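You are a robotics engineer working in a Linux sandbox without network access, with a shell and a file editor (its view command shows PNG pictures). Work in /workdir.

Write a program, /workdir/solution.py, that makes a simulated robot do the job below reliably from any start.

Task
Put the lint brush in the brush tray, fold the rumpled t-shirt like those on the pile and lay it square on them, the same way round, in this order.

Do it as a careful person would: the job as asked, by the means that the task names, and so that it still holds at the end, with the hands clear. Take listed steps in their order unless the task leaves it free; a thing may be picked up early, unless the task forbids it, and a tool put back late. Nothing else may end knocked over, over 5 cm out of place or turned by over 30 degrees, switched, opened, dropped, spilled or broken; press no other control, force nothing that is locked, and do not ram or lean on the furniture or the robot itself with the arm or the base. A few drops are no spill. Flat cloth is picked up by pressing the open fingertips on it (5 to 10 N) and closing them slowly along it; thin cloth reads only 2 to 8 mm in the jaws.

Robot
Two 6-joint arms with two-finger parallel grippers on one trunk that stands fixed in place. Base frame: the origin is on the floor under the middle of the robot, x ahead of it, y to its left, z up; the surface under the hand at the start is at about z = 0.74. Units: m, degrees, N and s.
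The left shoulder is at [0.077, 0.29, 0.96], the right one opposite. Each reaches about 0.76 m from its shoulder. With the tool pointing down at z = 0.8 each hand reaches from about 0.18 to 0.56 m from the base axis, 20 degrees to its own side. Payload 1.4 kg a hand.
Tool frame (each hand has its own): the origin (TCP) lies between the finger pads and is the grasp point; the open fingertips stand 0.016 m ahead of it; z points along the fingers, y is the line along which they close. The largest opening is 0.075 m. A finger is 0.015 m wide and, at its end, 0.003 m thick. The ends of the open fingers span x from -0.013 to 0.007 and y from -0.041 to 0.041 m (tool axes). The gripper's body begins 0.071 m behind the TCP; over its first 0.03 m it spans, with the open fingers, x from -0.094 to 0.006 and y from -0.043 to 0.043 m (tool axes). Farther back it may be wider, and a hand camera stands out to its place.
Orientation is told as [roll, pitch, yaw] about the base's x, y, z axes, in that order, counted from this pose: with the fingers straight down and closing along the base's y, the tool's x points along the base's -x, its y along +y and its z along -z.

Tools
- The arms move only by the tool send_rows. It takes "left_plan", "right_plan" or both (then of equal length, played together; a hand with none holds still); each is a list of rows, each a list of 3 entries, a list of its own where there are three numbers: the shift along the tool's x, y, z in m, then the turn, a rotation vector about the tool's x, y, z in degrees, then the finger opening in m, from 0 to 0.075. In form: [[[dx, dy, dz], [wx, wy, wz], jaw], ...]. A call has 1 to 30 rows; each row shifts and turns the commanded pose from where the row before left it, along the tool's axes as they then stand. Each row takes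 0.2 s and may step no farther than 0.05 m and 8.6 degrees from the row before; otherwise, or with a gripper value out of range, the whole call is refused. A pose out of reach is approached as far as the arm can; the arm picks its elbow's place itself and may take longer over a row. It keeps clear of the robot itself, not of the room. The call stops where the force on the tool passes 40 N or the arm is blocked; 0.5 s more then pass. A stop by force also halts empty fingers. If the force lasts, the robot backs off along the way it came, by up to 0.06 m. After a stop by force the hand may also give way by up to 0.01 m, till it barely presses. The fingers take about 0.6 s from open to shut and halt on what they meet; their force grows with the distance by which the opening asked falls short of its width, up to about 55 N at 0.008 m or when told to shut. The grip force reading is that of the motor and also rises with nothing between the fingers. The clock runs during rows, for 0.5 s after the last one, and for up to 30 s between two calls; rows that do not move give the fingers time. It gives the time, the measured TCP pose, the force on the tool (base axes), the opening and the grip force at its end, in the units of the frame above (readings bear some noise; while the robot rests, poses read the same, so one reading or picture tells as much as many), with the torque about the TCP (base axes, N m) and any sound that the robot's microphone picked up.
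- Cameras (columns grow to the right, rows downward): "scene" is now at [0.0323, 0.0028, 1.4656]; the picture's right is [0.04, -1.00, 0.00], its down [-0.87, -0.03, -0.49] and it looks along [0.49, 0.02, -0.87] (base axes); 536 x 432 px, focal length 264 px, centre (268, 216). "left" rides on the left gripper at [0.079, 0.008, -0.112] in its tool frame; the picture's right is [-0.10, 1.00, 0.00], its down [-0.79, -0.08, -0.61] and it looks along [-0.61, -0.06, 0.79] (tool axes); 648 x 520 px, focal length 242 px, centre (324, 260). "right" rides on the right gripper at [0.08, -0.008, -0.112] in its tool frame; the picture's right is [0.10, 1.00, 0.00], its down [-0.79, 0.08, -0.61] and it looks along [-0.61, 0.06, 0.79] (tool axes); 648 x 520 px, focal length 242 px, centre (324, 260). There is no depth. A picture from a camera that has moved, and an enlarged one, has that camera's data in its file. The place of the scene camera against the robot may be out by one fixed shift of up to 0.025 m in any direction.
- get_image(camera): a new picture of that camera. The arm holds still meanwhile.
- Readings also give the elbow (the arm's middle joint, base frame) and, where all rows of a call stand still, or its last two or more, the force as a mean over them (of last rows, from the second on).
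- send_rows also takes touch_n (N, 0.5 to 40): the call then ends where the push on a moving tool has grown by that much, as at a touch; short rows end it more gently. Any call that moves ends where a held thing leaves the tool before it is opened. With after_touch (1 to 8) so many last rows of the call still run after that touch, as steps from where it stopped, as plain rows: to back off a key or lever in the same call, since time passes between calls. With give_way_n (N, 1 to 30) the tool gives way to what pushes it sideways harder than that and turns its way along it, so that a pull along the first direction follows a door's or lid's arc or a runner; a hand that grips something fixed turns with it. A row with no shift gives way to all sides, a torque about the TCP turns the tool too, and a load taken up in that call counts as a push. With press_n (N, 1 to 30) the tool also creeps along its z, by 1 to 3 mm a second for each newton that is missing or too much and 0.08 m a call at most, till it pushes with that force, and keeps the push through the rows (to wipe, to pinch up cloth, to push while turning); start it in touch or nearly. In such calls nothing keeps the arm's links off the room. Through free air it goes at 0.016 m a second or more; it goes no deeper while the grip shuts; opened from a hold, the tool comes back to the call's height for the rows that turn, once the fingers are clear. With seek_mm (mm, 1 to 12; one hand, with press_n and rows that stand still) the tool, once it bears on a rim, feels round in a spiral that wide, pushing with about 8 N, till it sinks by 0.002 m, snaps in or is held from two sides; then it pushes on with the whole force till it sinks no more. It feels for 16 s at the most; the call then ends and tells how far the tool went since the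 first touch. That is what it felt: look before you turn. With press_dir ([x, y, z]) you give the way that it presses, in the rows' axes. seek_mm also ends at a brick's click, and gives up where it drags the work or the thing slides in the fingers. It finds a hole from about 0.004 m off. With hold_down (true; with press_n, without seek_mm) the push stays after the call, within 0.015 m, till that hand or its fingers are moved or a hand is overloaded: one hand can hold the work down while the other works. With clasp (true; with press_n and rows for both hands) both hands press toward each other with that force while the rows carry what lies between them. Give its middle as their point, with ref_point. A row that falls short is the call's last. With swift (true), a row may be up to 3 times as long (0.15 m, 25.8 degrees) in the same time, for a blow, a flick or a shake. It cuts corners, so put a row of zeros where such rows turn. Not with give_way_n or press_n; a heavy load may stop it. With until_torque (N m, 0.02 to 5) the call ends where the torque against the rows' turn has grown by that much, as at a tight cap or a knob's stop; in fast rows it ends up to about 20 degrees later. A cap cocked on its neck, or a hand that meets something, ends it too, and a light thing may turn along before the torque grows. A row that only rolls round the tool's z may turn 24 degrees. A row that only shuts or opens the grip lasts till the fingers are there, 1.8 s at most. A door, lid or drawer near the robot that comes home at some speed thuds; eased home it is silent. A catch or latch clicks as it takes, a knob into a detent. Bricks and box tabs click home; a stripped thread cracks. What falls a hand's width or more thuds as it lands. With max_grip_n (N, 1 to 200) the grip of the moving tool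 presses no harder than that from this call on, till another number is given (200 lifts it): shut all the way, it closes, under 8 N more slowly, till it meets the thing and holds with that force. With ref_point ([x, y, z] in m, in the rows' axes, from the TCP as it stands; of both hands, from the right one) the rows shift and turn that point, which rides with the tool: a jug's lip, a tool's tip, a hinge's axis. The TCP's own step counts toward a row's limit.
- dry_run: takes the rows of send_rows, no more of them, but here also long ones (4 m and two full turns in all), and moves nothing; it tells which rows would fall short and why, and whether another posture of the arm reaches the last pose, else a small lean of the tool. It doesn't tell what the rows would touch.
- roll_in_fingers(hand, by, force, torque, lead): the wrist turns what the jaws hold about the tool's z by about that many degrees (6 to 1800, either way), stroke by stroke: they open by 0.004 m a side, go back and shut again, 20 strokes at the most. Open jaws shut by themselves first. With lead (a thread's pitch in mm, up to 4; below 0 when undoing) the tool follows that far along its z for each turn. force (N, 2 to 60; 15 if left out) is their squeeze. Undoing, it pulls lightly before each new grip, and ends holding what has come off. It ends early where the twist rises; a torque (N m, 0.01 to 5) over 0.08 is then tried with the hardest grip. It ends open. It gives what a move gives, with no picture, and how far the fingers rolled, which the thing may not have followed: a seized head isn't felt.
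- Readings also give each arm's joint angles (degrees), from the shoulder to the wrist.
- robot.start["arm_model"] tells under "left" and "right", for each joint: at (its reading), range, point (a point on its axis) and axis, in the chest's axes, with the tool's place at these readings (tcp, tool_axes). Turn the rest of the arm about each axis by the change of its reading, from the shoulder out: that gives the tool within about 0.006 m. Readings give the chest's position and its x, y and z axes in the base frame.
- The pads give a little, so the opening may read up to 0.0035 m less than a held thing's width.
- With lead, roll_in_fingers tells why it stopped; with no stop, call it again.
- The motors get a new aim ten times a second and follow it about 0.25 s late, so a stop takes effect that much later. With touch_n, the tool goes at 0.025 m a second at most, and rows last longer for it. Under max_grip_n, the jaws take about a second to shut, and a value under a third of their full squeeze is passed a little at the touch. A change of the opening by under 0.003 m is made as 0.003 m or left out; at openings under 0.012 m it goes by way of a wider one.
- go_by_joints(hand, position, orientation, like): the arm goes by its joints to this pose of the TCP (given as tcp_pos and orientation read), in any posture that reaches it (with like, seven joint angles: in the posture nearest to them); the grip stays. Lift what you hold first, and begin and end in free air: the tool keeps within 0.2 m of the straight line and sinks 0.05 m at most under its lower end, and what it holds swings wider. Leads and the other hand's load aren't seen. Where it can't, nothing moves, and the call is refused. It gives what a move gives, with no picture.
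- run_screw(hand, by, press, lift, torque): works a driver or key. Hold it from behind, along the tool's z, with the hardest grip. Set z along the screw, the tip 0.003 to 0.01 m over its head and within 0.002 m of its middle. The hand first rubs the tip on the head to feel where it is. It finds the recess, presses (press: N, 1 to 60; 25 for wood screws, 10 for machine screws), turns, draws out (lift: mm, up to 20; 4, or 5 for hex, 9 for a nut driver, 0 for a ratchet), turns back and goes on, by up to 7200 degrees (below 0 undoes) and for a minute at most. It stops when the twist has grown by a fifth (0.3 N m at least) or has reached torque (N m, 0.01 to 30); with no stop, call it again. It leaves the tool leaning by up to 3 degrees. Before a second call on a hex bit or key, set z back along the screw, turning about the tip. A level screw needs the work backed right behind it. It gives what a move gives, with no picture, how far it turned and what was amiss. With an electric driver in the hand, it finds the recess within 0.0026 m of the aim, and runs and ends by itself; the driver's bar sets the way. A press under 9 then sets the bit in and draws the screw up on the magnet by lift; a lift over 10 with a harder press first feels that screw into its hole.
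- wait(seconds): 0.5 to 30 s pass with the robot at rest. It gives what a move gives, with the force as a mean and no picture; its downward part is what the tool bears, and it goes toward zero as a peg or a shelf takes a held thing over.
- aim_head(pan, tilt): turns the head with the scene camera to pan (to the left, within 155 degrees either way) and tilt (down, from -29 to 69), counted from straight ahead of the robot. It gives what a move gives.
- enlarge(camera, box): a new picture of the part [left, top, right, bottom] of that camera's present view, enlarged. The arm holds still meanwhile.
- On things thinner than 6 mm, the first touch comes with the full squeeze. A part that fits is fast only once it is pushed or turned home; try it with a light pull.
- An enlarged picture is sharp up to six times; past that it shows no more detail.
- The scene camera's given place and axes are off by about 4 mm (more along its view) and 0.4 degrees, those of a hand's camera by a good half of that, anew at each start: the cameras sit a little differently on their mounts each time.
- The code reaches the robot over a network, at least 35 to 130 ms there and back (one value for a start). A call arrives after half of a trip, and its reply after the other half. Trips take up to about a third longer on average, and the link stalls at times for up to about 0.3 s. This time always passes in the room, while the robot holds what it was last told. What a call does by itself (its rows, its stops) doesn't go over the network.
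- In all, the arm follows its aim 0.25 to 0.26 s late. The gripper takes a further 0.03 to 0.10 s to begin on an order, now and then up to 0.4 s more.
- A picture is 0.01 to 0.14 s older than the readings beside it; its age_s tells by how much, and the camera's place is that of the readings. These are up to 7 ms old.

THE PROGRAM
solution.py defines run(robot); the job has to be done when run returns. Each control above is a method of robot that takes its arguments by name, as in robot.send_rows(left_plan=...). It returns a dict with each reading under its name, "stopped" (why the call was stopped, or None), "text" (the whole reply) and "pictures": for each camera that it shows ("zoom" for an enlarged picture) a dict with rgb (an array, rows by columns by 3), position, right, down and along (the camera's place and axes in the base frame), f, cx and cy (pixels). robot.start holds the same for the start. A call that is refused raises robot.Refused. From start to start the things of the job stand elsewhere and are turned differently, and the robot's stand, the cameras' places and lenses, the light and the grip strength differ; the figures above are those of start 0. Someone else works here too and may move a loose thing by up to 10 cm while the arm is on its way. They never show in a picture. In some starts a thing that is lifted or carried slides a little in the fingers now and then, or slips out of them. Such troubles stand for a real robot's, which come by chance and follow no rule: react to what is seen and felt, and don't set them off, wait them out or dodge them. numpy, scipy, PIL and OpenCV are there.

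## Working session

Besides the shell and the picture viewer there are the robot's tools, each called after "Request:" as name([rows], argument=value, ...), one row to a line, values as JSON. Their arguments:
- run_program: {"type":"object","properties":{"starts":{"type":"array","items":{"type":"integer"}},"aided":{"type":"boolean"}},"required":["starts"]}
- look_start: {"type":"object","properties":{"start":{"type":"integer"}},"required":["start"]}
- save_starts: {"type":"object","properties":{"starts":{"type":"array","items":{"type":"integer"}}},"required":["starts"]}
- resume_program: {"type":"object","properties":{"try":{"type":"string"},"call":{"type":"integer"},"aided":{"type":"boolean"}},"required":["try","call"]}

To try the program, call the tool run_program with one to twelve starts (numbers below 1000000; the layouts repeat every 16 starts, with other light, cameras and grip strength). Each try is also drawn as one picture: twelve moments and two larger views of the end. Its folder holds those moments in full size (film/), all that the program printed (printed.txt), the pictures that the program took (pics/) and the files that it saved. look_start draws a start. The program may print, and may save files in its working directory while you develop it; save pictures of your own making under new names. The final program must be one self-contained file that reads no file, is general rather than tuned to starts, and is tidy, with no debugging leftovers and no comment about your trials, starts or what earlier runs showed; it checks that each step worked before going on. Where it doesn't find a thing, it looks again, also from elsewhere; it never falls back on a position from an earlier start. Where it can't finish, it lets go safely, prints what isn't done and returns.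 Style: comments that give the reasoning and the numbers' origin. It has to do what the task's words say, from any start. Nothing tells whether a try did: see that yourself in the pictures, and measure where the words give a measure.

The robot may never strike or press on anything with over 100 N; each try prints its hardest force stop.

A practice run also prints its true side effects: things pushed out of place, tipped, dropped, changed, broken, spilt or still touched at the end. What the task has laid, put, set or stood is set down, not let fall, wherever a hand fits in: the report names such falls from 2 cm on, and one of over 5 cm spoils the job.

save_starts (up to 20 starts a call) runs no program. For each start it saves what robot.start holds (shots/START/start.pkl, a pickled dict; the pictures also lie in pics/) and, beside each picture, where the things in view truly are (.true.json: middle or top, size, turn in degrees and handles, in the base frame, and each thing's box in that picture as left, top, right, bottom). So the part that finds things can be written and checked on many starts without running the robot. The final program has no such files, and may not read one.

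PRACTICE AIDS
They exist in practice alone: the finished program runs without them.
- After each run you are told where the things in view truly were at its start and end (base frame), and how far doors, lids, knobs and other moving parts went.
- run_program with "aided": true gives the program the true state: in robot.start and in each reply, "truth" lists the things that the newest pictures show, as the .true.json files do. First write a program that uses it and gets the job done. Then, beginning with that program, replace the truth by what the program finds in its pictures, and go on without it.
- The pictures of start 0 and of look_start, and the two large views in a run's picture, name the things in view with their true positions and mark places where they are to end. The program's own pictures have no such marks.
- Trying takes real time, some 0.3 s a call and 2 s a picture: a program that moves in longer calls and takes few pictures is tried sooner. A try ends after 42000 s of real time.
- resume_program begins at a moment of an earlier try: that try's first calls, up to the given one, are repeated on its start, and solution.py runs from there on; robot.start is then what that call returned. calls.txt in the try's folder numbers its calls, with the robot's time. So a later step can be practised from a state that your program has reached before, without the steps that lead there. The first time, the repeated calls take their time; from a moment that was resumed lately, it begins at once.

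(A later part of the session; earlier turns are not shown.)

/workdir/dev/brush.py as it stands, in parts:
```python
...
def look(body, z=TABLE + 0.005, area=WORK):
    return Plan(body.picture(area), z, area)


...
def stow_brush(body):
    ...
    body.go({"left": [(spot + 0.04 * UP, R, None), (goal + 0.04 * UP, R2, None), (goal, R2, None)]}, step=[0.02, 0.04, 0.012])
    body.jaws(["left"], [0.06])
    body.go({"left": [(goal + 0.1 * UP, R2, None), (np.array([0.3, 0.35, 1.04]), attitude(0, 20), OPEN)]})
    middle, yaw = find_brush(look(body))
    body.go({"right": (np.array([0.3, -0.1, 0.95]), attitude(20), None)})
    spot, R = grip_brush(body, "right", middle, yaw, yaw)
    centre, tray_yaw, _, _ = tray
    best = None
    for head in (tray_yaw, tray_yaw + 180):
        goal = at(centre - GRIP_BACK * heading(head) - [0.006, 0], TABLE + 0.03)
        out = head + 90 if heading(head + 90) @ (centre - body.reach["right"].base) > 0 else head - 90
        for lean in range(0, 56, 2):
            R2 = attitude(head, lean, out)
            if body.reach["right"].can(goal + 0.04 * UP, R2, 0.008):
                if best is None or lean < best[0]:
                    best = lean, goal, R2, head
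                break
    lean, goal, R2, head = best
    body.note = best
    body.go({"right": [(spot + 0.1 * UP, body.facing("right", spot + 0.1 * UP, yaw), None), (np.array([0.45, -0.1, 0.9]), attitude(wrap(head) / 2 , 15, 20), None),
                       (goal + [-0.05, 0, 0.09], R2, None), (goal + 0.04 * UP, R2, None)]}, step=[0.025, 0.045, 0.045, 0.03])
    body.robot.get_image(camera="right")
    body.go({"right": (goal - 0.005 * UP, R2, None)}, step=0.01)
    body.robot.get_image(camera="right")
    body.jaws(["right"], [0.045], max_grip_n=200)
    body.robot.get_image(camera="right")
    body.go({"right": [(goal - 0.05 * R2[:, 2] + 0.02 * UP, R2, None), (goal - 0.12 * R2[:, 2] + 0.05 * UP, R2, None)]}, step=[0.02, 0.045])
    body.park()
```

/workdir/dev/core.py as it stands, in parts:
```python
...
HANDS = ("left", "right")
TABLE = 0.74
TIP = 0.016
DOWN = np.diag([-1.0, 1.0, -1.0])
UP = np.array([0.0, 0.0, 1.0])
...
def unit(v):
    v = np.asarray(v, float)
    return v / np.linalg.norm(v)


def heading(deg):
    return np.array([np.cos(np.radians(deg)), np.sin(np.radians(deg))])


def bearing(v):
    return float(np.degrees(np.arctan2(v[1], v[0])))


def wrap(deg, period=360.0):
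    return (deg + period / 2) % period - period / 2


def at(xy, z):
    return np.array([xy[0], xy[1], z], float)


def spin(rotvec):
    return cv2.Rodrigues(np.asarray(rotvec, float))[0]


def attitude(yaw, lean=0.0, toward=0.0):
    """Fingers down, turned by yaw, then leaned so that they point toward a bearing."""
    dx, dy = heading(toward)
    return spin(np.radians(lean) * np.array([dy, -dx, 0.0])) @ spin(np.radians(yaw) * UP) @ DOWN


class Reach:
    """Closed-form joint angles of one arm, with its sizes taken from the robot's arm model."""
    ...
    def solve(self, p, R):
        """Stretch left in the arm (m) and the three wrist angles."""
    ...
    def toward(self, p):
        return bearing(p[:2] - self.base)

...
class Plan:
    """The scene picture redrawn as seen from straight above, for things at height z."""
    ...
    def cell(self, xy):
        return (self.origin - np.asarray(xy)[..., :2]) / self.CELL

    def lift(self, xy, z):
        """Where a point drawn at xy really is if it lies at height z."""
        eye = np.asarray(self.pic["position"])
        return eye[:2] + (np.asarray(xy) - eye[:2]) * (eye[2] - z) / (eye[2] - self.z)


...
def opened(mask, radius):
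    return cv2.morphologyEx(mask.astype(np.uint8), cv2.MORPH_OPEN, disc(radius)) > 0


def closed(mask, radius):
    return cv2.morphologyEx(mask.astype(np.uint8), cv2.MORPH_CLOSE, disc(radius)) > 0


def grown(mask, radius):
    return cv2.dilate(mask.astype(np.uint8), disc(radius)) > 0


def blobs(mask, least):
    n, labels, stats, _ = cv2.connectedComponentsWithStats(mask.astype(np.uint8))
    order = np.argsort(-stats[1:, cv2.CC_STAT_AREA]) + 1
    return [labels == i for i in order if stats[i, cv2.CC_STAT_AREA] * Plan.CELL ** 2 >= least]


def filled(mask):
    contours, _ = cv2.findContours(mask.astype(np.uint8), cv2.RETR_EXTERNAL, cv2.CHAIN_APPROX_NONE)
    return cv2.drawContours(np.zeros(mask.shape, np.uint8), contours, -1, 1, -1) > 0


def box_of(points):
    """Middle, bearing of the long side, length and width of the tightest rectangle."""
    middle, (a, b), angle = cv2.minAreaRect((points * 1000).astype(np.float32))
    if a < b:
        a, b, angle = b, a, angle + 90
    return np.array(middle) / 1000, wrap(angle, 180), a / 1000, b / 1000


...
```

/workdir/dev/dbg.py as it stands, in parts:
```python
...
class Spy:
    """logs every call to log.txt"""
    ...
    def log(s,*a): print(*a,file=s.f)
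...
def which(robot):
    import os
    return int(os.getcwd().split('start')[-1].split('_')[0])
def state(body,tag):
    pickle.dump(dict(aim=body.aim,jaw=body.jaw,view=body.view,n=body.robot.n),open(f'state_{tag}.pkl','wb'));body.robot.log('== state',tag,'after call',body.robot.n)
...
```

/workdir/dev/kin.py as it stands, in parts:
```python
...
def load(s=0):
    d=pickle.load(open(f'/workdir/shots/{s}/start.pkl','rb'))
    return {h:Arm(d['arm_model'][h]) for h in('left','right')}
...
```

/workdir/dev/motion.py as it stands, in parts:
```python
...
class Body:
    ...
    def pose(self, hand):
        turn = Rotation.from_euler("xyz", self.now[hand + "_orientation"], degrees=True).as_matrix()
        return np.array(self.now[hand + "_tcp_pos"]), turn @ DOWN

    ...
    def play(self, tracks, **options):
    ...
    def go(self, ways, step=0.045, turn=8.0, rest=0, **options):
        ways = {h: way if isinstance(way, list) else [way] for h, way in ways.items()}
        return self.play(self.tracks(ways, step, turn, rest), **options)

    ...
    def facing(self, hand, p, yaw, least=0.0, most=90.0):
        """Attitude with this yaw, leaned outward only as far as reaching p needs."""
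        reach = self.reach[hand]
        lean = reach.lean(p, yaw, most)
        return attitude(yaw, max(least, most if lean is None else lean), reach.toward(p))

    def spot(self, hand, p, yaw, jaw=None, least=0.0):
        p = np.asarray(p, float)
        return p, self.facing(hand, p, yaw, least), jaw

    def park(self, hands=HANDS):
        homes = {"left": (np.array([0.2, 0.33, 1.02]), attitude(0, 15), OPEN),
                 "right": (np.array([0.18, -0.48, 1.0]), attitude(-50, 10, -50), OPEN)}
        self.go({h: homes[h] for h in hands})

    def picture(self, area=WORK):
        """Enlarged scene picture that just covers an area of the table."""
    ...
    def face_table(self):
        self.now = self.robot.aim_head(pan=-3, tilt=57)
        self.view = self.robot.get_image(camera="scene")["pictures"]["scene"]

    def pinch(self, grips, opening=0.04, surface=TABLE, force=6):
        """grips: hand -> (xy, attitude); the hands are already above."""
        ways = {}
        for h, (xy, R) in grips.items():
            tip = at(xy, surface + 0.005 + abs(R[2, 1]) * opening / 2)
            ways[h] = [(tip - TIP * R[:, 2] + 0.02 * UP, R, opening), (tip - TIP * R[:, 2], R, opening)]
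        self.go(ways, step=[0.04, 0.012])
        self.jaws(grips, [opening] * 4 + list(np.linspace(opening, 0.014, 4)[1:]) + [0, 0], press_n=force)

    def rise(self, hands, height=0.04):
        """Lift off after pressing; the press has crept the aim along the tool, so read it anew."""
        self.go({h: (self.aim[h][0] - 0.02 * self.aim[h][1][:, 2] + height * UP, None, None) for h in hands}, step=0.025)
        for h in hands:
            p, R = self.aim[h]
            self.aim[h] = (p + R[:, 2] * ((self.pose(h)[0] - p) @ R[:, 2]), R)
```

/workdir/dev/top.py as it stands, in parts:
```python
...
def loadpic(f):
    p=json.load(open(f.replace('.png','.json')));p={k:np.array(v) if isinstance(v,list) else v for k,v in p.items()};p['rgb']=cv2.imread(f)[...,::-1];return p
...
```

View /workdir/view/a.png

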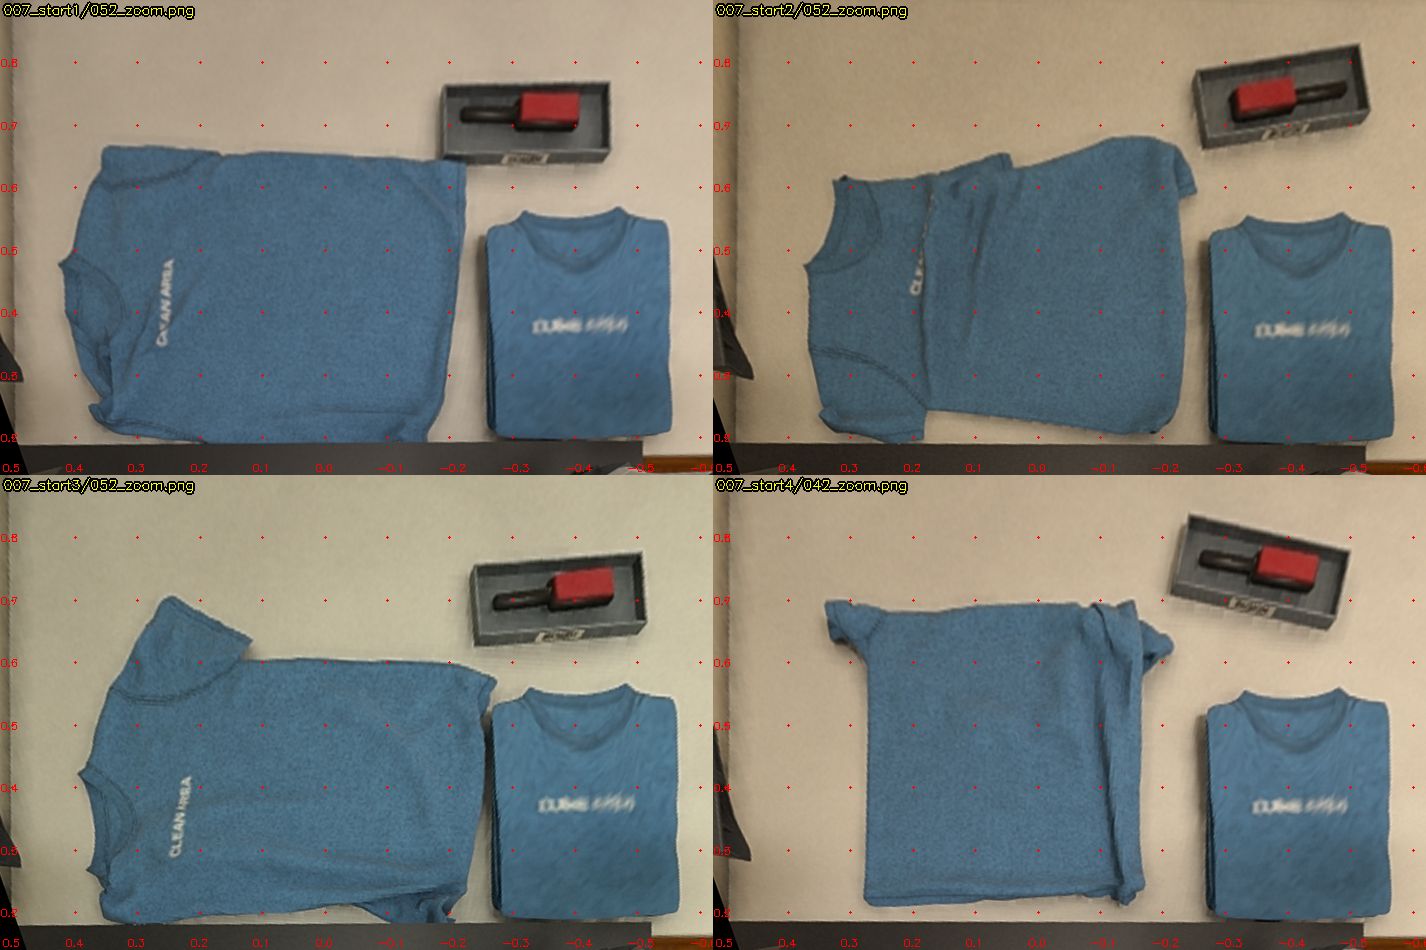

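```bash
cd /workdir; python3 - <<'E'
s=open('dev/motion.py').read()
a=s.index('    def pinch(');b=s.index('    def rise(')
s=s[:a]+'''    def pinch(self, grips, opening=0.04, surface=TABLE, force=6):
        """grips: hand -> (xy, attitude); the hands are already above."""
        ways = {}
        for h, (xy, R) in grips.items():
            tip = at(xy, surface + 0.003 + abs(R[2, 1]) * opening / 2)
            ways[h] = [(tip - TIP * R[:, 2] + 0.015 * UP, R, opening), (tip - TIP * R[:, 2], R, opening)]
        self.go(ways, step=[0.04, 0.015])
        down = unit(sum(-R[2] for _, R in grips.values()))
        jaws = [opening] * 5 + list(np.linspace(opening, 0.014, 4)[1:]) + [0] * 3
        self.play({h: [(self.aim[h][0] - 0.0002 * (i + 1) * UP, self.aim[h][1], jaw) for i, jaw in enumerate(jaws)] for h in grips},
                  press_n=force, press_dir=down.tolist(), max_grip_n=35)

    def rise(self, hands, height=0.04):
        """Lift off after pressing; the press has crept the aim downward, so read its height anew."""
        self.go({h: (self.aim[h][0] + (0.025 + height) * UP, None, 0) for h in hands}, step=0.03)
        for h in hands:
            self.aim[h][0][2] = self.pose(h)[0][2] + 0.002
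'''
open('dev/motion.py','w').write(s)
s=open('dev/brush.py').read()
s=s.replace('''    for head in (tray_yaw, tray_yaw + 180):''','''    for head in (tray_yaw, tray_yaw + 180, tray_yaw - 8, tray_yaw + 172):''')
s=s.replace('''        out = head + 90 if heading(head + 90) @ (centre - body.reach["right"].base) > 0 else head - 90
''','''        out = head + 90 if heading(head + 90) @ (centre - body.reach["right"].base) > 0 else head - 90
        out += 0.5 * wrap(body.reach["right"].toward(centre) - out)
''')
s=s.replace("[0.006, 0], TABLE","[0.014, 0], TABLE")
s=s.replace('''    body.robot.get_image(camera="right")\n''','')
open('dev/brush.py','w').write(s)
E
cat > dev/cloth.py <<'E'
from brush import *

PILE_TOP = TABLE + 0.04


def outline(plan, mask):
    contours, _ = cv2.findContours(mask.astype(np.uint8), cv2.RETR_EXTERNAL, cv2.CHAIN_APPROX_NONE)
    c = max(contours, key=len)[:, 0]
    return plan.xy[c[:, 1], c[:, 0]]


def find_pile(plan):
    parts = blobs(opened(filled(plan.blue), 0.008), 0.04)
    def fullness(blob):
        _, _, a, b = box_of(plan.xy[blob])
        return blob.sum() * Plan.CELL ** 2 / (a * b)
    return max(parts, key=fullness)


def shirt_mask(plan, pile):
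    return filled(blobs(opened(closed(plan.blue, 0.002) & ~grown(pile, 0.006), 0.004), 0.02)[0])


def find_collar(edge, toward):
    """The two collar points: ends of the hull's side that spans the neck hollow."""
    hull = np.sort(cv2.convexHull(np.round(edge * 1000).astype(np.int32), returnPoints=False)[:, 0])
    centre = edge.mean(0)
    best = None
    for i, j in zip(hull, np.roll(hull, -1)):
        a, b = edge[i], edge[j]
        span = np.linalg.norm(b - a)
        if not 0.12 < span < 0.21:
            continue
        out = unit([b[1] - a[1], a[0] - b[0]])
        out *= np.sign(out @ (a - centre))
        between = edge[i:j] if i < j else np.r_[edge[i:], edge[:j]]
        depth = ((a - between) @ out).max()
        if 0.008 < depth < 0.05 and out @ toward > 0.7 and (best is None or out @ toward > best[0]):
            best = out @ toward, a, b, out
    return best and best[1:]


def ends_of_line(plan, mask, point, direction):
    s = np.arange(-0.8, 0.8, 0.001)
    pts = point + s[:, None] * direction
    rc = np.round(plan.cell(pts)).astype(int)
    ok = (rc >= 0).all(1) & (rc < mask.shape).all(1)
    inside = pts[ok][mask[rc[ok, 0], rc[ok, 1]]]
    return inside[0], inside[-1]


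def fit_line(points):
    vx, vy, x, y = cv2.fitLine(points.astype(np.float32) * 1000, cv2.DIST_HUBER, 2, 0.01, 0.01)[:, 0]
    return np.array([x, y]) / 1000, np.array([vx, vy], float)


def sweep(body, yaws, ys, path, step=0.04, rest=0, slant=None):
    """Both hands through (x, z) waypoints of the fingertips, each at its own y."""
    ways = {}
    for h in HANDS:
        ways[h] = []
        for x, z in path:
            tip = np.array([x, ys[h], z])
            lean = max(body.reach[k].lean(np.array([x, ys[k], z]), yaws[k], spare=0.02) or 0 if body.reach[k].lean(np.array([x, ys[k], z]), yaws[k], spare=0.02) is not None else 90 for k in HANDS)
            R = attitude(yaws[h], lean, 0)
            ways[h].append((tip - TIP * R[:, 2], R, None))
    return body.go(ways, step=step, rest=rest)


def release(body, hands=HANDS, opening=0.025):
    ways = {}
    for h in hands:
        p, R = body.aim[h]
        ways[h] = [(p + 0.0005 * UP, R, opening), (p + 0.001 * UP, R, opening), (p + 0.04 * UP, R, opening), (p + 0.09 * UP, R, opening)]
    body.go(ways, step=[0.02, 0.02, 0.02, 0.05])


def spread(body, pile, inset=0.085, from_tip=0.18, span=0.57):
    plan = look(body)
    mask = shirt_mask(plan, pile)
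    edge = outline(plan, mask)
    corner = edge[np.argmax(edge @ [-1, 1])]
    tip = edge[np.argmax(edge @ [0.6, 1])]
    H = ends_of_line(plan, mask, corner - [0, inset], np.array([1.0, 0]))[0] + [0.012, 0]
    L = plan.lift(ends_of_line(plan, mask, tip - [0, from_tip], np.array([1.0, 0]))[1], TABLE + 0.02) - [0.02, 0]
    body.robot.log('spread', H, L)
    Rl = body.facing("left", at(L, 0.78), -110)
    body.go({"left": [body.spot("left", at(L, 0.86), -110, 0.05), (at(L, 0.82), Rl, 0.05)]})
    body.pinch({"left": (L, Rl)}, 0.05)
    body.rise(["left"])
    Rr = body.facing("right", at(H, 0.8), 90)
    body.go({"left": [body.spot("left", [0.56, 0.2, 0.86], -90), body.spot("left", [0.53, 0.31, 0.86], -90)], "right": [body.spot("right", [0.26, 0.0, 0.88], 90, 0.04), (at(H, 0.8), Rr, 0.04)]})
    body.pinch({"right": (H, Rr)})
    body.rise(["right"])
    yaws = {"left": -90, "right": 90}
    ys = {"left": 0.38, "right": 0.38 - span}
    body.go({"left": (np.array([0.5, 0.36, 1.0]), attitude(-90, 30), None), "right": (np.array([0.38, -0.08, 1.0]), attitude(90, 30, 10), None)})
    sweep(body, yaws, ys, [(0.5, 1.12), (0.55, 1.28), (0.68, 1.25), (0.70, 1.2), (0.62, 1.1), (0.45, 0.93), (0.3, 0.8), (0.24, 0.76)])
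    release(body)
    body.park()


def fold_sides(body, pile, width=0.286, hang=0.272, bulge=0.4, pull=0.0, inward=0.02, extra=0.0):
    plan = look(body)
    mask = shirt_mask(plan, pile)
    edge = outline(plan, mask)
    a, b, up = find_collar(edge, np.array([0, 1.0]))
    neck = (a + b) / 2
    across = np.array([up[1], -up[0]])
    rel = (edge - neck) @ np.c_[across, up]
    _, axis = fit_line(edge[(rel[:, 0] > 0.12) & (rel[:, 1] < -0.33) & (rel[:, 1] > -0.55)])
    axis *= np.sign(axis @ up)
    across = np.array([axis[1], -axis[0]])
    hem, shoulder = ends_of_line(plan, mask, neck + across * width / 2, axis)
    pts = {"left": shoulder - inward * axis, "right": hem + inward * axis}
    body.robot.log('fold', neck, bearing(up), bearing(axis), hem, shoulder)
    yaws = {"left": -90, "right": 90}
    turn = bearing(axis) - 90
    grips = {h: (pts[h], body.facing(h, at(pts[h], 0.79), yaws[h] + turn)) for h in HANDS}
    body.go({h: [body.spot(h, at(pts[h] - [0.05, 0], 0.88), yaws[h] + turn, 0.04), (at(pts[h], 0.79), grips[h][1], 0.04)] for h in HANDS})
    for h in HANDS:
        body.robot.get_image(camera=h)
    body.pinch(grips)
    body.rise(HANDS)
    for h in HANDS:
        body.robot.get_image(camera=h)
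    span = np.linalg.norm(pts["left"] - pts["right"]) + extra
    ys = {"left": 0.38, "right": 0.38 - span}
    near = 0.26
    sweep(body, yaws, ys, [(0.52, 0.95), (0.52, 1.1), (0.52, 1.26)], rest=2)
    body.robot.get_image(camera="scene")
    sweep(body, yaws, ys, [(0.5, 1.23), (0.3, TABLE + hang + 0.01), (near, TABLE + hang)], step=0.03)
    body.picture()
    run = width - 0.015 + pull
    path = []
    for t in np.linspace(0, 1, 9)[1:]:
        chord = np.array([t, 1 - t])
        q = chord + bulge * (unit(chord) - chord)
        path.append((near + run * q[0], TABLE + 0.012 + (hang - 0.012) * q[1]))
    sweep(body, yaws, ys, path, step=0.03)
    release(body)
    body.park()


def stack(body, pile, pile_box, length=0.365, inward=0.018, reach_x=0.5, swing=0.045, dip=0.0):
    plan = look(body)
    mask = shirt_mask(plan, pile)
    edge = outline(plan, mask)
    middle, yaw, _, _ = box_of(edge)
    axis = heading(yaw) * np.sign(heading(yaw)[1])
    across = np.array([axis[1], -axis[0]])
    top = np.percentile((edge - middle) @ axis, 99)
    near, far = ends_of_line(plan, mask, middle + axis * (top - length - 0.008), across)
    pts = {"left": near + inward * across, "right": far - inward * across}
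    body.robot.log('stack', near, far, bearing(across))
    yaw = bearing(across)
    grips = {"left": (pts["left"], attitude(yaw, 10, yaw + 180)), "right": (pts["right"], body.facing("right", at(pts["right"], 0.79), yaw))}
    body.go({h: [(at(pts[h] + [0.02 * (h == "left"), 0], 0.88), body.facing(h, at(pts[h], 0.88), yaw), 0.04), (at(pts[h], 0.80), grips[h][1], 0.04)] for h in HANDS})
    body.pinch(grips)
    body.rise(HANDS)
    span = np.linalg.norm(pts["left"] - pts["right"])
    def pair(mid, z, yaw, tilt=0):
        out = {}
        for h, sign in (("left", -1), ("right", 1)):
            tip = at(np.array(mid) + sign * span / 2 * heading(yaw), z)
            lean = body.reach[h].lean(tip, yaw, spare=0.004)
            R = spin(np.radians(tilt) * np.array([0, 1.0, 0])) @ attitude(yaw, 90 if lean is None else lean, body.reach[h].toward(tip))
            out[h] = (tip - TIP * R[:, 2], R, None)
        return out
    def run(stops, step):
        stops = [pair(*s) for s in stops]
        return body.go({h: [s[h] for s in stops] for h in HANDS}, step=step)
    mid = (pts["left"] + pts["right"]) / 2
    (px, py), x0 = pile_box
    high = PILE_TOP + length + 0.015
    run([(mid + [0.01, 0], 0.92, yaw), (mid + [0.02, -0.03], 1.03, -25), ((0.42, -0.05), 1.13, -55), ((0.42, -0.2), high, -90), ((0.40, py), high, -90)], 0.04)
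    body.robot.get_image(camera="scene")
    run([((reach_x, py), high - 0.015, -90), ((reach_x, py), high - 0.04 - dip, -90), ((0.42, py), 1.0 - dip, -90), ((0.3, py), 0.89, -90), ((0.23, py), 0.83, -90, 10), ((x0 + 0.01, py), PILE_TOP + 0.02, -90, 20)], [swing, 0.04, 0.035, 0.035, 0.03, 0.02])
    release(body)
    body.go({"left": body.spot("left", [0.3, 0.0, 0.98], -45)})
    body.park()
E
cat > solution.py <<'E'
import sys;sys.path.insert(0,'/workdir/dev')
from cloth import *
import dbg
def run(robot):
    v=dbg.which(robot)%6;robot=dbg.Spy(robot)
    b=Body(robot);b.park();b.face_table()
    pile=find_pile(look(b))
    stow_brush(b);dbg.state(b,'brush')
    spread(b,pile,**[{},{},dict(span=.59),dict(inset=.05),dict(from_tip=.15),dict(inset=.06,from_tip=.16,span=.585)][v]);dbg.state(b,'flat')
    fold_sides(b,pile,**[{},dict(hang=.25),dict(bulge=.7),dict(extra=.02),dict(bulge=.2,extra=.01),dict(pull=.015,extra=.01,hang=.26)][v]);dbg.state(b,'strip')
    stack(b,pile,((.367,-.396),.185),**[{},dict(dip=.02),dict(swing=.02),dict(dip=.04),{},dict(swing=.02,dip=.03)][v]);dbg.state(b,'done')
    look(b);look(b,area=(.16,.62,-.6,-.2))
E
cat > dev/fake.py <<'E'
"""dry run of the solution against saved pictures: checks code paths and reach"""
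import sys,pickle,glob,numpy as np,os
from top import loadpic
from core import *
class Fake:
    Refused=RuntimeError
    def __init__(s,zooms):
        s.start=pickle.load(open('/workdir/shots/1/start.pkl','rb'));s.now=dict(s.start);s.now.pop('pictures');s.zooms=list(zooms);s.t=0
        s.reach={h:Reach(s.start['arm_model'][h],s.start['chest position']) for h in HANDS}
    def send_rows(s,**kw):
        r=dict(s.now)
        for h in HANDS:
            if h+'_plan' not in kw: continue
            p=np.array(r[h+'_tcp_pos']);R=Rotation.from_euler('xyz',r[h+'_orientation'],degrees=True).as_matrix()@DOWN
            for i,(d,w,j) in enumerate(kw[h+'_plan']):
                k=3 if kw.get('swift') else 1
                assert np.linalg.norm(d)<=.05*k and np.linalg.norm(w)<=8.6*k,(d,w)
                p=p+R@d;R=R@spin(np.radians(w))
                sl,q,dd=s.reach[h].solve(p,R)
                if sl<.001 or dd<.1 or (np.abs(q-[0,90,0])>[87,87,117]).any(): print('UNREACH call',s.t,h,i,np.round(p,3),round(sl,3),np.round(q),round(dd,2))
            r[h+'_tcp_pos']=list(np.round(p,5));r[h+'_orientation']=list(Rotation.from_matrix(R@DOWN).as_euler('xyz',degrees=True));r[h+'_width']=max(j,.004);n=i+1
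        s.t+=1;r['clock']=round(r['clock']+.2*n+.6,1);s.now=r;return r
    def aim_head(s,**k): return s.now
    def get_image(s,camera): return {'pictures':{camera:loadpic('/workdir/runs/007_start1/pics/003_scene.png') if camera=='scene' else s.start['pictures'][camera]}}
    def enlarge(s,**k): return {'pictures':{'zoom':loadpic(s.zooms.pop(0) if len(s.zooms)>1 else s.zooms[0])}}
if __name__=='__main__':
    os.makedirs('/tmp/f_start0',exist_ok=True);zs=[os.path.abspath(z) for z in sys.argv[1:]];os.chdir('/tmp/f_start0')
    import runpy
    runpy.run_path('/workdir/solution.py')['run'](Fake(zs))
E
ls runs/007_start3/pics/*zoom.png; R=runs/007_start3/pics; Z=($(ls $R/*zoom.png)); python3 dev/fake.py ${Z[0]} ${Z[0]} ${Z[1]} ${Z[2]} ${Z[3]} ${Z[3]} ${Z[3]}; grep -v '^ ' /tmp/f_start0/log.txt | cut -c1-150 | tail -n 45
```

```text
runs/007_start3/pics/004_zoom.png
runs/007_start3/pics/012_zoom.png
runs/007_start3/pics/027_zoom.png
runs/007_start3/pics/052_zoom.png
UNREACH call 40 left 7 [0.264 0.063 1.064] 0.062 [ 87.  91. -17.] 0.45
UNREACH call 40 left 8 [0.275 0.074 1.083] 0.058 [87. 93. -9.] 0.46
UNREACH call 40 right 17 [ 0.412 -0.383  1.172] 0.031 [87. 94. 69.] 0.49
UNREACH call 41 left 15 [ 0.248 -0.206  0.858] 0.0 [75. 83. 19.] 0.52
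UNREACH call 41 left 16 [ 0.231 -0.207  0.843] -0.002 [78. 80. 18.] 0.52
UNREACH call 41 left 17 [ 0.221 -0.207  0.833] -0.007 [79. 77. 17.] 0.52
UNREACH call 41 left 18 [ 0.21  -0.207  0.823] -0.011 [80. 74. 17.] 0.53
UNREACH call 41 left 19 [ 0.2   -0.208  0.813] -0.016 [81. 70. 17.] 0.53
UNREACH call 41 right 7 [ 0.417 -0.579  1.014] 0.011 [88. 91. 48.] 0.51
UNREACH call 42 left 0 [ 0.2   -0.208  0.813] -0.016 [81. 70. 17.] 0.53
UNREACH call 42 left 1 [ 0.2   -0.208  0.814] -0.016 [81. 70. 17.] 0.53
UNREACH call 42 left 2 [ 0.2   -0.208  0.834] -0.02 [83. 70. 17.] 0.54
UNREACH call 42 left 3 [ 0.2   -0.208  0.853] -0.024 [85. 70. 17.] 0.54
UNREACH call 42 left 4 [ 0.2   -0.208  0.903] -0.038 [90. 70. 17.] 0.55
UNREACH call 43 left 0 [ 0.216 -0.173  0.916] -0.017 [92. 74. 13.] 0.53
UNREACH call 43 left 1 [ 0.233 -0.139  0.928] 0.001 [91. 77.  8.] 0.52
#23 send_rows {'left_plan': 11, 'press_n': 6, 'press_dir': [0.022466738263848696, -0.30819920260167777, 0.9510565162951536], 'max_grip_n': 35} t=40.2 
#24 send_rows {'left_plan': 3} t=41.4 real=0
#25 send_rows {'left_plan': 21, 'right_plan': 21} t=46.2 real=0
#26 send_rows {'right_plan': 2} t=47.2 real=0
#27 send_rows {'right_plan': 11, 'press_n': 6, 'press_dir': [0.0, 0.0, 1.0], 'max_grip_n': 35} t=50.0 real=0
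#28 send_rows {'right_plan': 3} t=51.2 real=0
#29 send_rows {'left_plan': 7, 'right_plan': 7} t=53.2 real=0
#30 send_rows {'left_plan': 30, 'right_plan': 30} t=59.8 real=0
#31 send_rows {'left_plan': 4, 'right_plan': 4} t=61.2 real=0
#32 send_rows {'left_plan': 5, 'right_plan': 5} t=62.8 real=0
#33 send_rows {'left_plan': 18, 'right_plan': 18} t=67.0 real=0
== state flat after call 33
#34 enlarge {'camera': 'scene', 'box': [58, 116, 525, 343]} t=None real=0
fold [0.342 0.379] 95.40379136024973 88.84939564538756 [ 0.47226022 -0.25674387] [0.4847302  0.36413091]
#35 send_rows {'left_plan': 21, 'right_plan': 21} t=71.8 real=0
#36 get_image {'camera': 'left'} t=None real=0
#37 get_image {'camera': 'right'} t=None real=0
#38 send_rows {'left_plan': 2, 'right_plan': 2} t=72.8 real=0
#39 send_rows {'left_plan': 11, 'right_plan': 11, 'press_n': 6, 'press_dir': [0.0, 0.0, 1.0], 'max_grip_n': 35} t=75.6 real=0
#40 send_rows {'left_plan': 3, 'right_plan': 3} t=76.8 real=0
#41 get_image {'camera': 'left'} t=None real=0
#42 get_image {'camera': 'right'} t=None real=0
#43 send_rows {'left_plan': 14, 'right_plan': 14} t=80.2 real=1
#44 get_image {'camera': 'scene'} t=None real=1
#45 send_rows {'left_plan': 14, 'right_plan': 14} t=83.6 real=1
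#46 enlarge {'camera': 'scene', 'box': [58, 116, 525, 343]} t=None real=1
#47 send_rows {'left_plan': 16, 'right_plan': 16} t=87.4 real=1
#48 send_rows {'left_plan': 5, 'right_plan': 5} t=89.0 real=1
#49 send_rows {'left_plan': 18, 'right_plan': 18} t=93.2 real=1
== state strip after call 49
#50 enlarge {'camera': 'scene', 'box': [58, 116, 525, 343]} t=None real=1
stack [0.20345131 0.04942733] [ 0.59872739 -0.04327015] -13.198120117187504
#51 send_rows {'left_plan': 16, 'right_plan': 16} t=97.0 real=1
#52 send_rows {'left_plan': 2, 'right_plan': 2} t=98.0 real=1
#53 send_rows {'left_plan': 11, 'right_plan': 11, 'press_n': 6, 'press_dir': [0.07231804385591982, -0.1354641468461301, 0.9881394463597247], 'max_grip
#54 send_rows {'left_plan': 3, 'right_plan': 3} t=102.0 real=1
#55 send_rows {'left_plan': 23, 'right_plan': 23} t=107.2 real=1
#56 get_image {'camera': 'scene'} t=None real=1
#57 send_rows {'left_plan': 20, 'right_plan': 20} t=111.8 real=1
#58 send_rows {'left_plan': 5, 'right_plan': 5} t=113.4 real=1
#59 send_rows {'left_plan': 6} t=115.2 real=1
#60 send_rows {'left_plan': 8, 'right_plan': 8} t=117.4 real=1
== state done after call 60
#61 enlarge {'camera': 'scene', 'box': [58, 116, 525, 343]} t=None real=1
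#62 enlarge {'camera': 'scene', 'box': [312, 178, 506, 336]} t=None real=1
```

```bash
cd /workdir; cat solution.py; cat dev/core.py
```

```text
import sys;sys.path.insert(0,'/workdir/dev')
from cloth import *
import dbg
def run(robot):
    v=dbg.which(robot)%6;robot=dbg.Spy(robot)
    b=Body(robot);b.park();b.face_table()
    pile=find_pile(look(b))
    stow_brush(b);dbg.state(b,'brush')
    spread(b,pile,**[{},{},dict(span=.59),dict(inset=.05),dict(from_tip=.15),dict(inset=.06,from_tip=.16,span=.585)][v]);dbg.state(b,'flat')
    fold_sides(b,pile,**[{},dict(hang=.25),dict(bulge=.7),dict(extra=.02),dict(bulge=.2,extra=.01),dict(pull=.015,extra=.01,hang=.26)][v]);dbg.state(b,'strip')
    stack(b,pile,((.367,-.396),.185),**[{},dict(dip=.02),dict(swing=.02),dict(dip=.04),{},dict(swing=.02,dip=.03)][v]);dbg.state(b,'done')
    look(b);look(b,area=(.16,.62,-.6,-.2))
import cv2
import numpy as np
from scipy.spatial.transform import Rotation

HANDS = ("left", "right")
TABLE = 0.74
TIP = 0.016
DOWN = np.diag([-1.0, 1.0, -1.0])
UP = np.array([0.0, 0.0, 1.0])


class Trouble(Exception):
    pass


def unit(v):
    v = np.asarray(v, float)
    return v / np.linalg.norm(v)


def heading(deg):
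    return np.array([np.cos(np.radians(deg)), np.sin(np.radians(deg))])


def bearing(v):
    return float(np.degrees(np.arctan2(v[1], v[0])))


def wrap(deg, period=360.0):
    return (deg + period / 2) % period - period / 2


def at(xy, z):
    return np.array([xy[0], xy[1], z], float)


def spin(rotvec):
    return cv2.Rodrigues(np.asarray(rotvec, float))[0]


def attitude(yaw, lean=0.0, toward=0.0):
    """Fingers down, turned by yaw, then leaned so that they point toward a bearing."""
    dx, dy = heading(toward)
    return spin(np.radians(lean) * np.array([dy, -dx, 0.0])) @ spin(np.radians(yaw) * UP) @ DOWN


class Reach:
    """Closed-form joint angles of one arm, with its sizes taken from the robot's arm model."""

    def __init__(self, model, chest):
        point = np.array(model["point"]) + chest
        axes = np.array(model["tool_axes"]).T
        self.base = point[0, :2]
        self.shoulder = np.array([np.linalg.norm(point[1, :2] - self.base), point[1, 2]])
        self.upper = np.linalg.norm(point[3] - point[1])
        self.fore = np.linalg.norm(point[4] - point[3])
        wrist = point[6] + axes[:, 2] * ((point[5] - point[6]) @ axes[:, 2])
        self.neck = np.linalg.norm(wrist - point[4])
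        self.tool = axes.T @ (np.array(model["tcp"]) + chest - wrist)
        self.limit = np.array(model["range"])[4:]
        self.bend0 = model["at"][4] - wrap(self._slope(point[4] - point[3]) - self._slope(wrist - point[4], point[4] - point[3]))

    @staticmethod
    def _slope(v, outward=None):
        outward = unit((v if outward is None else outward)[:2])
        return bearing([v[:2] @ outward, v[2]])

    def solve(self, p, R):
        """Stretch left in the arm (m) and the three wrist angles."""
        wrist = p - R @ self.tool
        out = at(unit(wrist[:2] - self.base), 0)
        side = np.cross(UP, out)
        z = R[:, 2]
        u = unit([z @ out, z[2]])
        v = np.array([np.linalg.norm(wrist[:2] - self.base), wrist[2]]) - self.neck * u - self.shoulder
        d = np.linalg.norm(v)
        cos = (d * d + self.fore ** 2 - self.upper ** 2) / (2 * d * self.fore)
        fore = bearing(v) - np.degrees(np.arccos(np.clip(cos, -1, 1)))
        bend = wrap(fore - bearing(u) + self.bend0)
        swing = 90 + np.degrees(np.arcsin(np.clip(z @ side, -1, 1)))
        axis5 = -u[1] * out + u[0] * UP
        roll = np.degrees(np.arctan2(axis5 @ R[:, 1], -axis5 @ R[:, 0]))
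        return self.upper + self.fore - d, np.array([bend, swing, roll]), d

    def can(self, p, R, spare=0.012):
        slack, q, d = self.solve(p, R)
        return slack > spare and d > 0.13 and bool(np.all(q > self.limit[:, 0] + 4) and np.all(q < self.limit[:, 1] - 4))

    def toward(self, p):
        return bearing(p[:2] - self.base)

    def lean(self, p, yaw, most=90, spare=0.012):
        """Least outward lean at which the arm reaches p, or None."""
        for lean in np.arange(0, most + 1, 2.0):
            if self.can(p, attitude(yaw, lean, self.toward(p)), spare):
                return lean
        return None


def project(pic, points):
    d = np.asarray(points, float) - pic["position"]
    depth = d @ pic["along"]
    return np.stack([pic["cx"] + pic["f"] * (d @ pic["right"]) / depth,
                     pic["cy"] + pic["f"] * (d @ pic["down"]) / depth], -1)


class Plan:
    """The scene picture redrawn as seen from straight above, for things at height z."""
    CELL = 0.002

    def __init__(self, pic, z, area):
        self.pic, self.z = pic, z
        x0, x1, y0, y1 = area
        self.origin = np.array([x1, y1])
        rows, cols = np.mgrid[:round((x1 - x0) / self.CELL), :round((y1 - y0) / self.CELL)]
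        self.xy = self.origin - self.CELL * np.stack([rows, cols], -1)
        uv = project(pic, np.dstack([self.xy, np.full(rows.shape, z)])).astype(np.float32) - 0.5
        h, w = pic["rgb"].shape[:2]
        self.seen = (uv[..., 0] >= 0) & (uv[..., 0] <= w - 1) & (uv[..., 1] >= 0) & (uv[..., 1] <= h - 1)
        self.rgb = cv2.remap(np.ascontiguousarray(pic["rgb"]), uv[..., 0], uv[..., 1], cv2.INTER_LINEAR)
        rgb = cv2.GaussianBlur(self.rgb.astype(np.float32), (0, 0), 0.8) + 4
        grey = rgb.mean(-1)
        table = np.median(rgb[self.seen & (grey >= np.percentile(grey[self.seen], 70))], axis=0)
        r, g, b = np.moveaxis(np.log(rgb / table), -1, 0)
        self.light = np.exp((r + g + b) / 3)
        self.blueness = b - r
        self.redness = r - (g + b) / 2
        self.blue = self.seen & (b - r > 0.55) & (b - g > 0.15)
        self.red = self.seen & (self.redness > 0.55)

    def cell(self, xy):
        return (self.origin - np.asarray(xy)[..., :2]) / self.CELL

    def lift(self, xy, z):
        """Where a point drawn at xy really is if it lies at height z."""
        eye = np.asarray(self.pic["position"])
        return eye[:2] + (np.asarray(xy) - eye[:2]) * (eye[2] - z) / (eye[2] - self.z)


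def disc(radius):
    n = 2 * round(radius / Plan.CELL) + 1
    return cv2.getStructuringElement(cv2.MORPH_ELLIPSE, (n, n))


def opened(mask, radius):
    return cv2.morphologyEx(mask.astype(np.uint8), cv2.MORPH_OPEN, disc(radius)) > 0


def closed(mask, radius):
    return cv2.morphologyEx(mask.astype(np.uint8), cv2.MORPH_CLOSE, disc(radius)) > 0


def grown(mask, radius):
    return cv2.dilate(mask.astype(np.uint8), disc(radius)) > 0


def blobs(mask, least):
    n, labels, stats, _ = cv2.connectedComponentsWithStats(mask.astype(np.uint8))
    order = np.argsort(-stats[1:, cv2.CC_STAT_AREA]) + 1
    return [labels == i for i in order if stats[i, cv2.CC_STAT_AREA] * Plan.CELL ** 2 >= least]


def filled(mask):
    contours, _ = cv2.findContours(mask.astype(np.uint8), cv2.RETR_EXTERNAL, cv2.CHAIN_APPROX_NONE)
    return cv2.drawContours(np.zeros(mask.shape, np.uint8), contours, -1, 1, -1) > 0


def box_of(points):
    """Middle, bearing of the long side, length and width of the tightest rectangle."""
    middle, (a, b), angle = cv2.minAreaRect((points * 1000).astype(np.float32))
    if a < b:
        a, b, angle = b, a, angle + 90
    return np.array(middle) / 1000, wrap(angle, 180), a / 1000, b / 1000


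BRUSH_TOP = 0.025
BRUSH_LENGTH = 0.185
PAD_TO_MIDDLE = 0.044


def find_brush(plan):
    """Middle of the brush and the bearing from its handle to its head."""
    for pad in blobs(opened(plan.red, 0.004), 0.0008):
        centre, yaw, length, width = box_of(plan.xy[pad])
        if not (0.05 < length < 0.13 and width < 0.07):
            continue
        centre = plan.lift(centre, TABLE + BRUSH_TOP)
        dark = plan.seen & (plan.light < 0.42) & ~plan.blue & ~plan.red
        rel = plan.lift(plan.xy[dark], TABLE + BRUSH_TOP / 2) - centre
        far = np.linalg.norm(rel, axis=1)
        rel = rel[(far > 0.07) & (far < 0.14) & (np.abs(rel @ heading(yaw + 90)) < 0.03)]
        if len(rel) < 80:
            continue
        sides = rel @ heading(yaw) > 0
        yaw = bearing(-np.mean(rel[sides if sides.mean() > 0.5 else ~sides], axis=0))
        return centre - PAD_TO_MIDDLE * heading(yaw), yaw
    return None


TRAY_RIM = 0.024


def find_tray(plan):
    """Middle, bearing, length and width of the shallow grey tray."""
    around = cv2.GaussianBlur(cv2.dilate(cv2.medianBlur(plan.light, 5), np.ones((71, 71), np.uint8)), (0, 0), 10)
    dull = plan.seen & (plan.light < 0.72 * around) & ~grown(plan.blue, 0.004)
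    for blob in blobs(opened(filled(closed(dull, 0.004)), 0.012), 0.015):
        middle, yaw, length, width = box_of(plan.lift(plan.xy[blob], TABLE + TRAY_RIM / 2))
        full = blob.sum() * Plan.CELL ** 2 / (length * width)
        if 0.2 < length < 0.34 and 0.08 < width < 0.18 and full > 0.8 and abs(np.median(plan.redness[blob])) < 0.4:
            return middle, yaw, length, width
    return None
```

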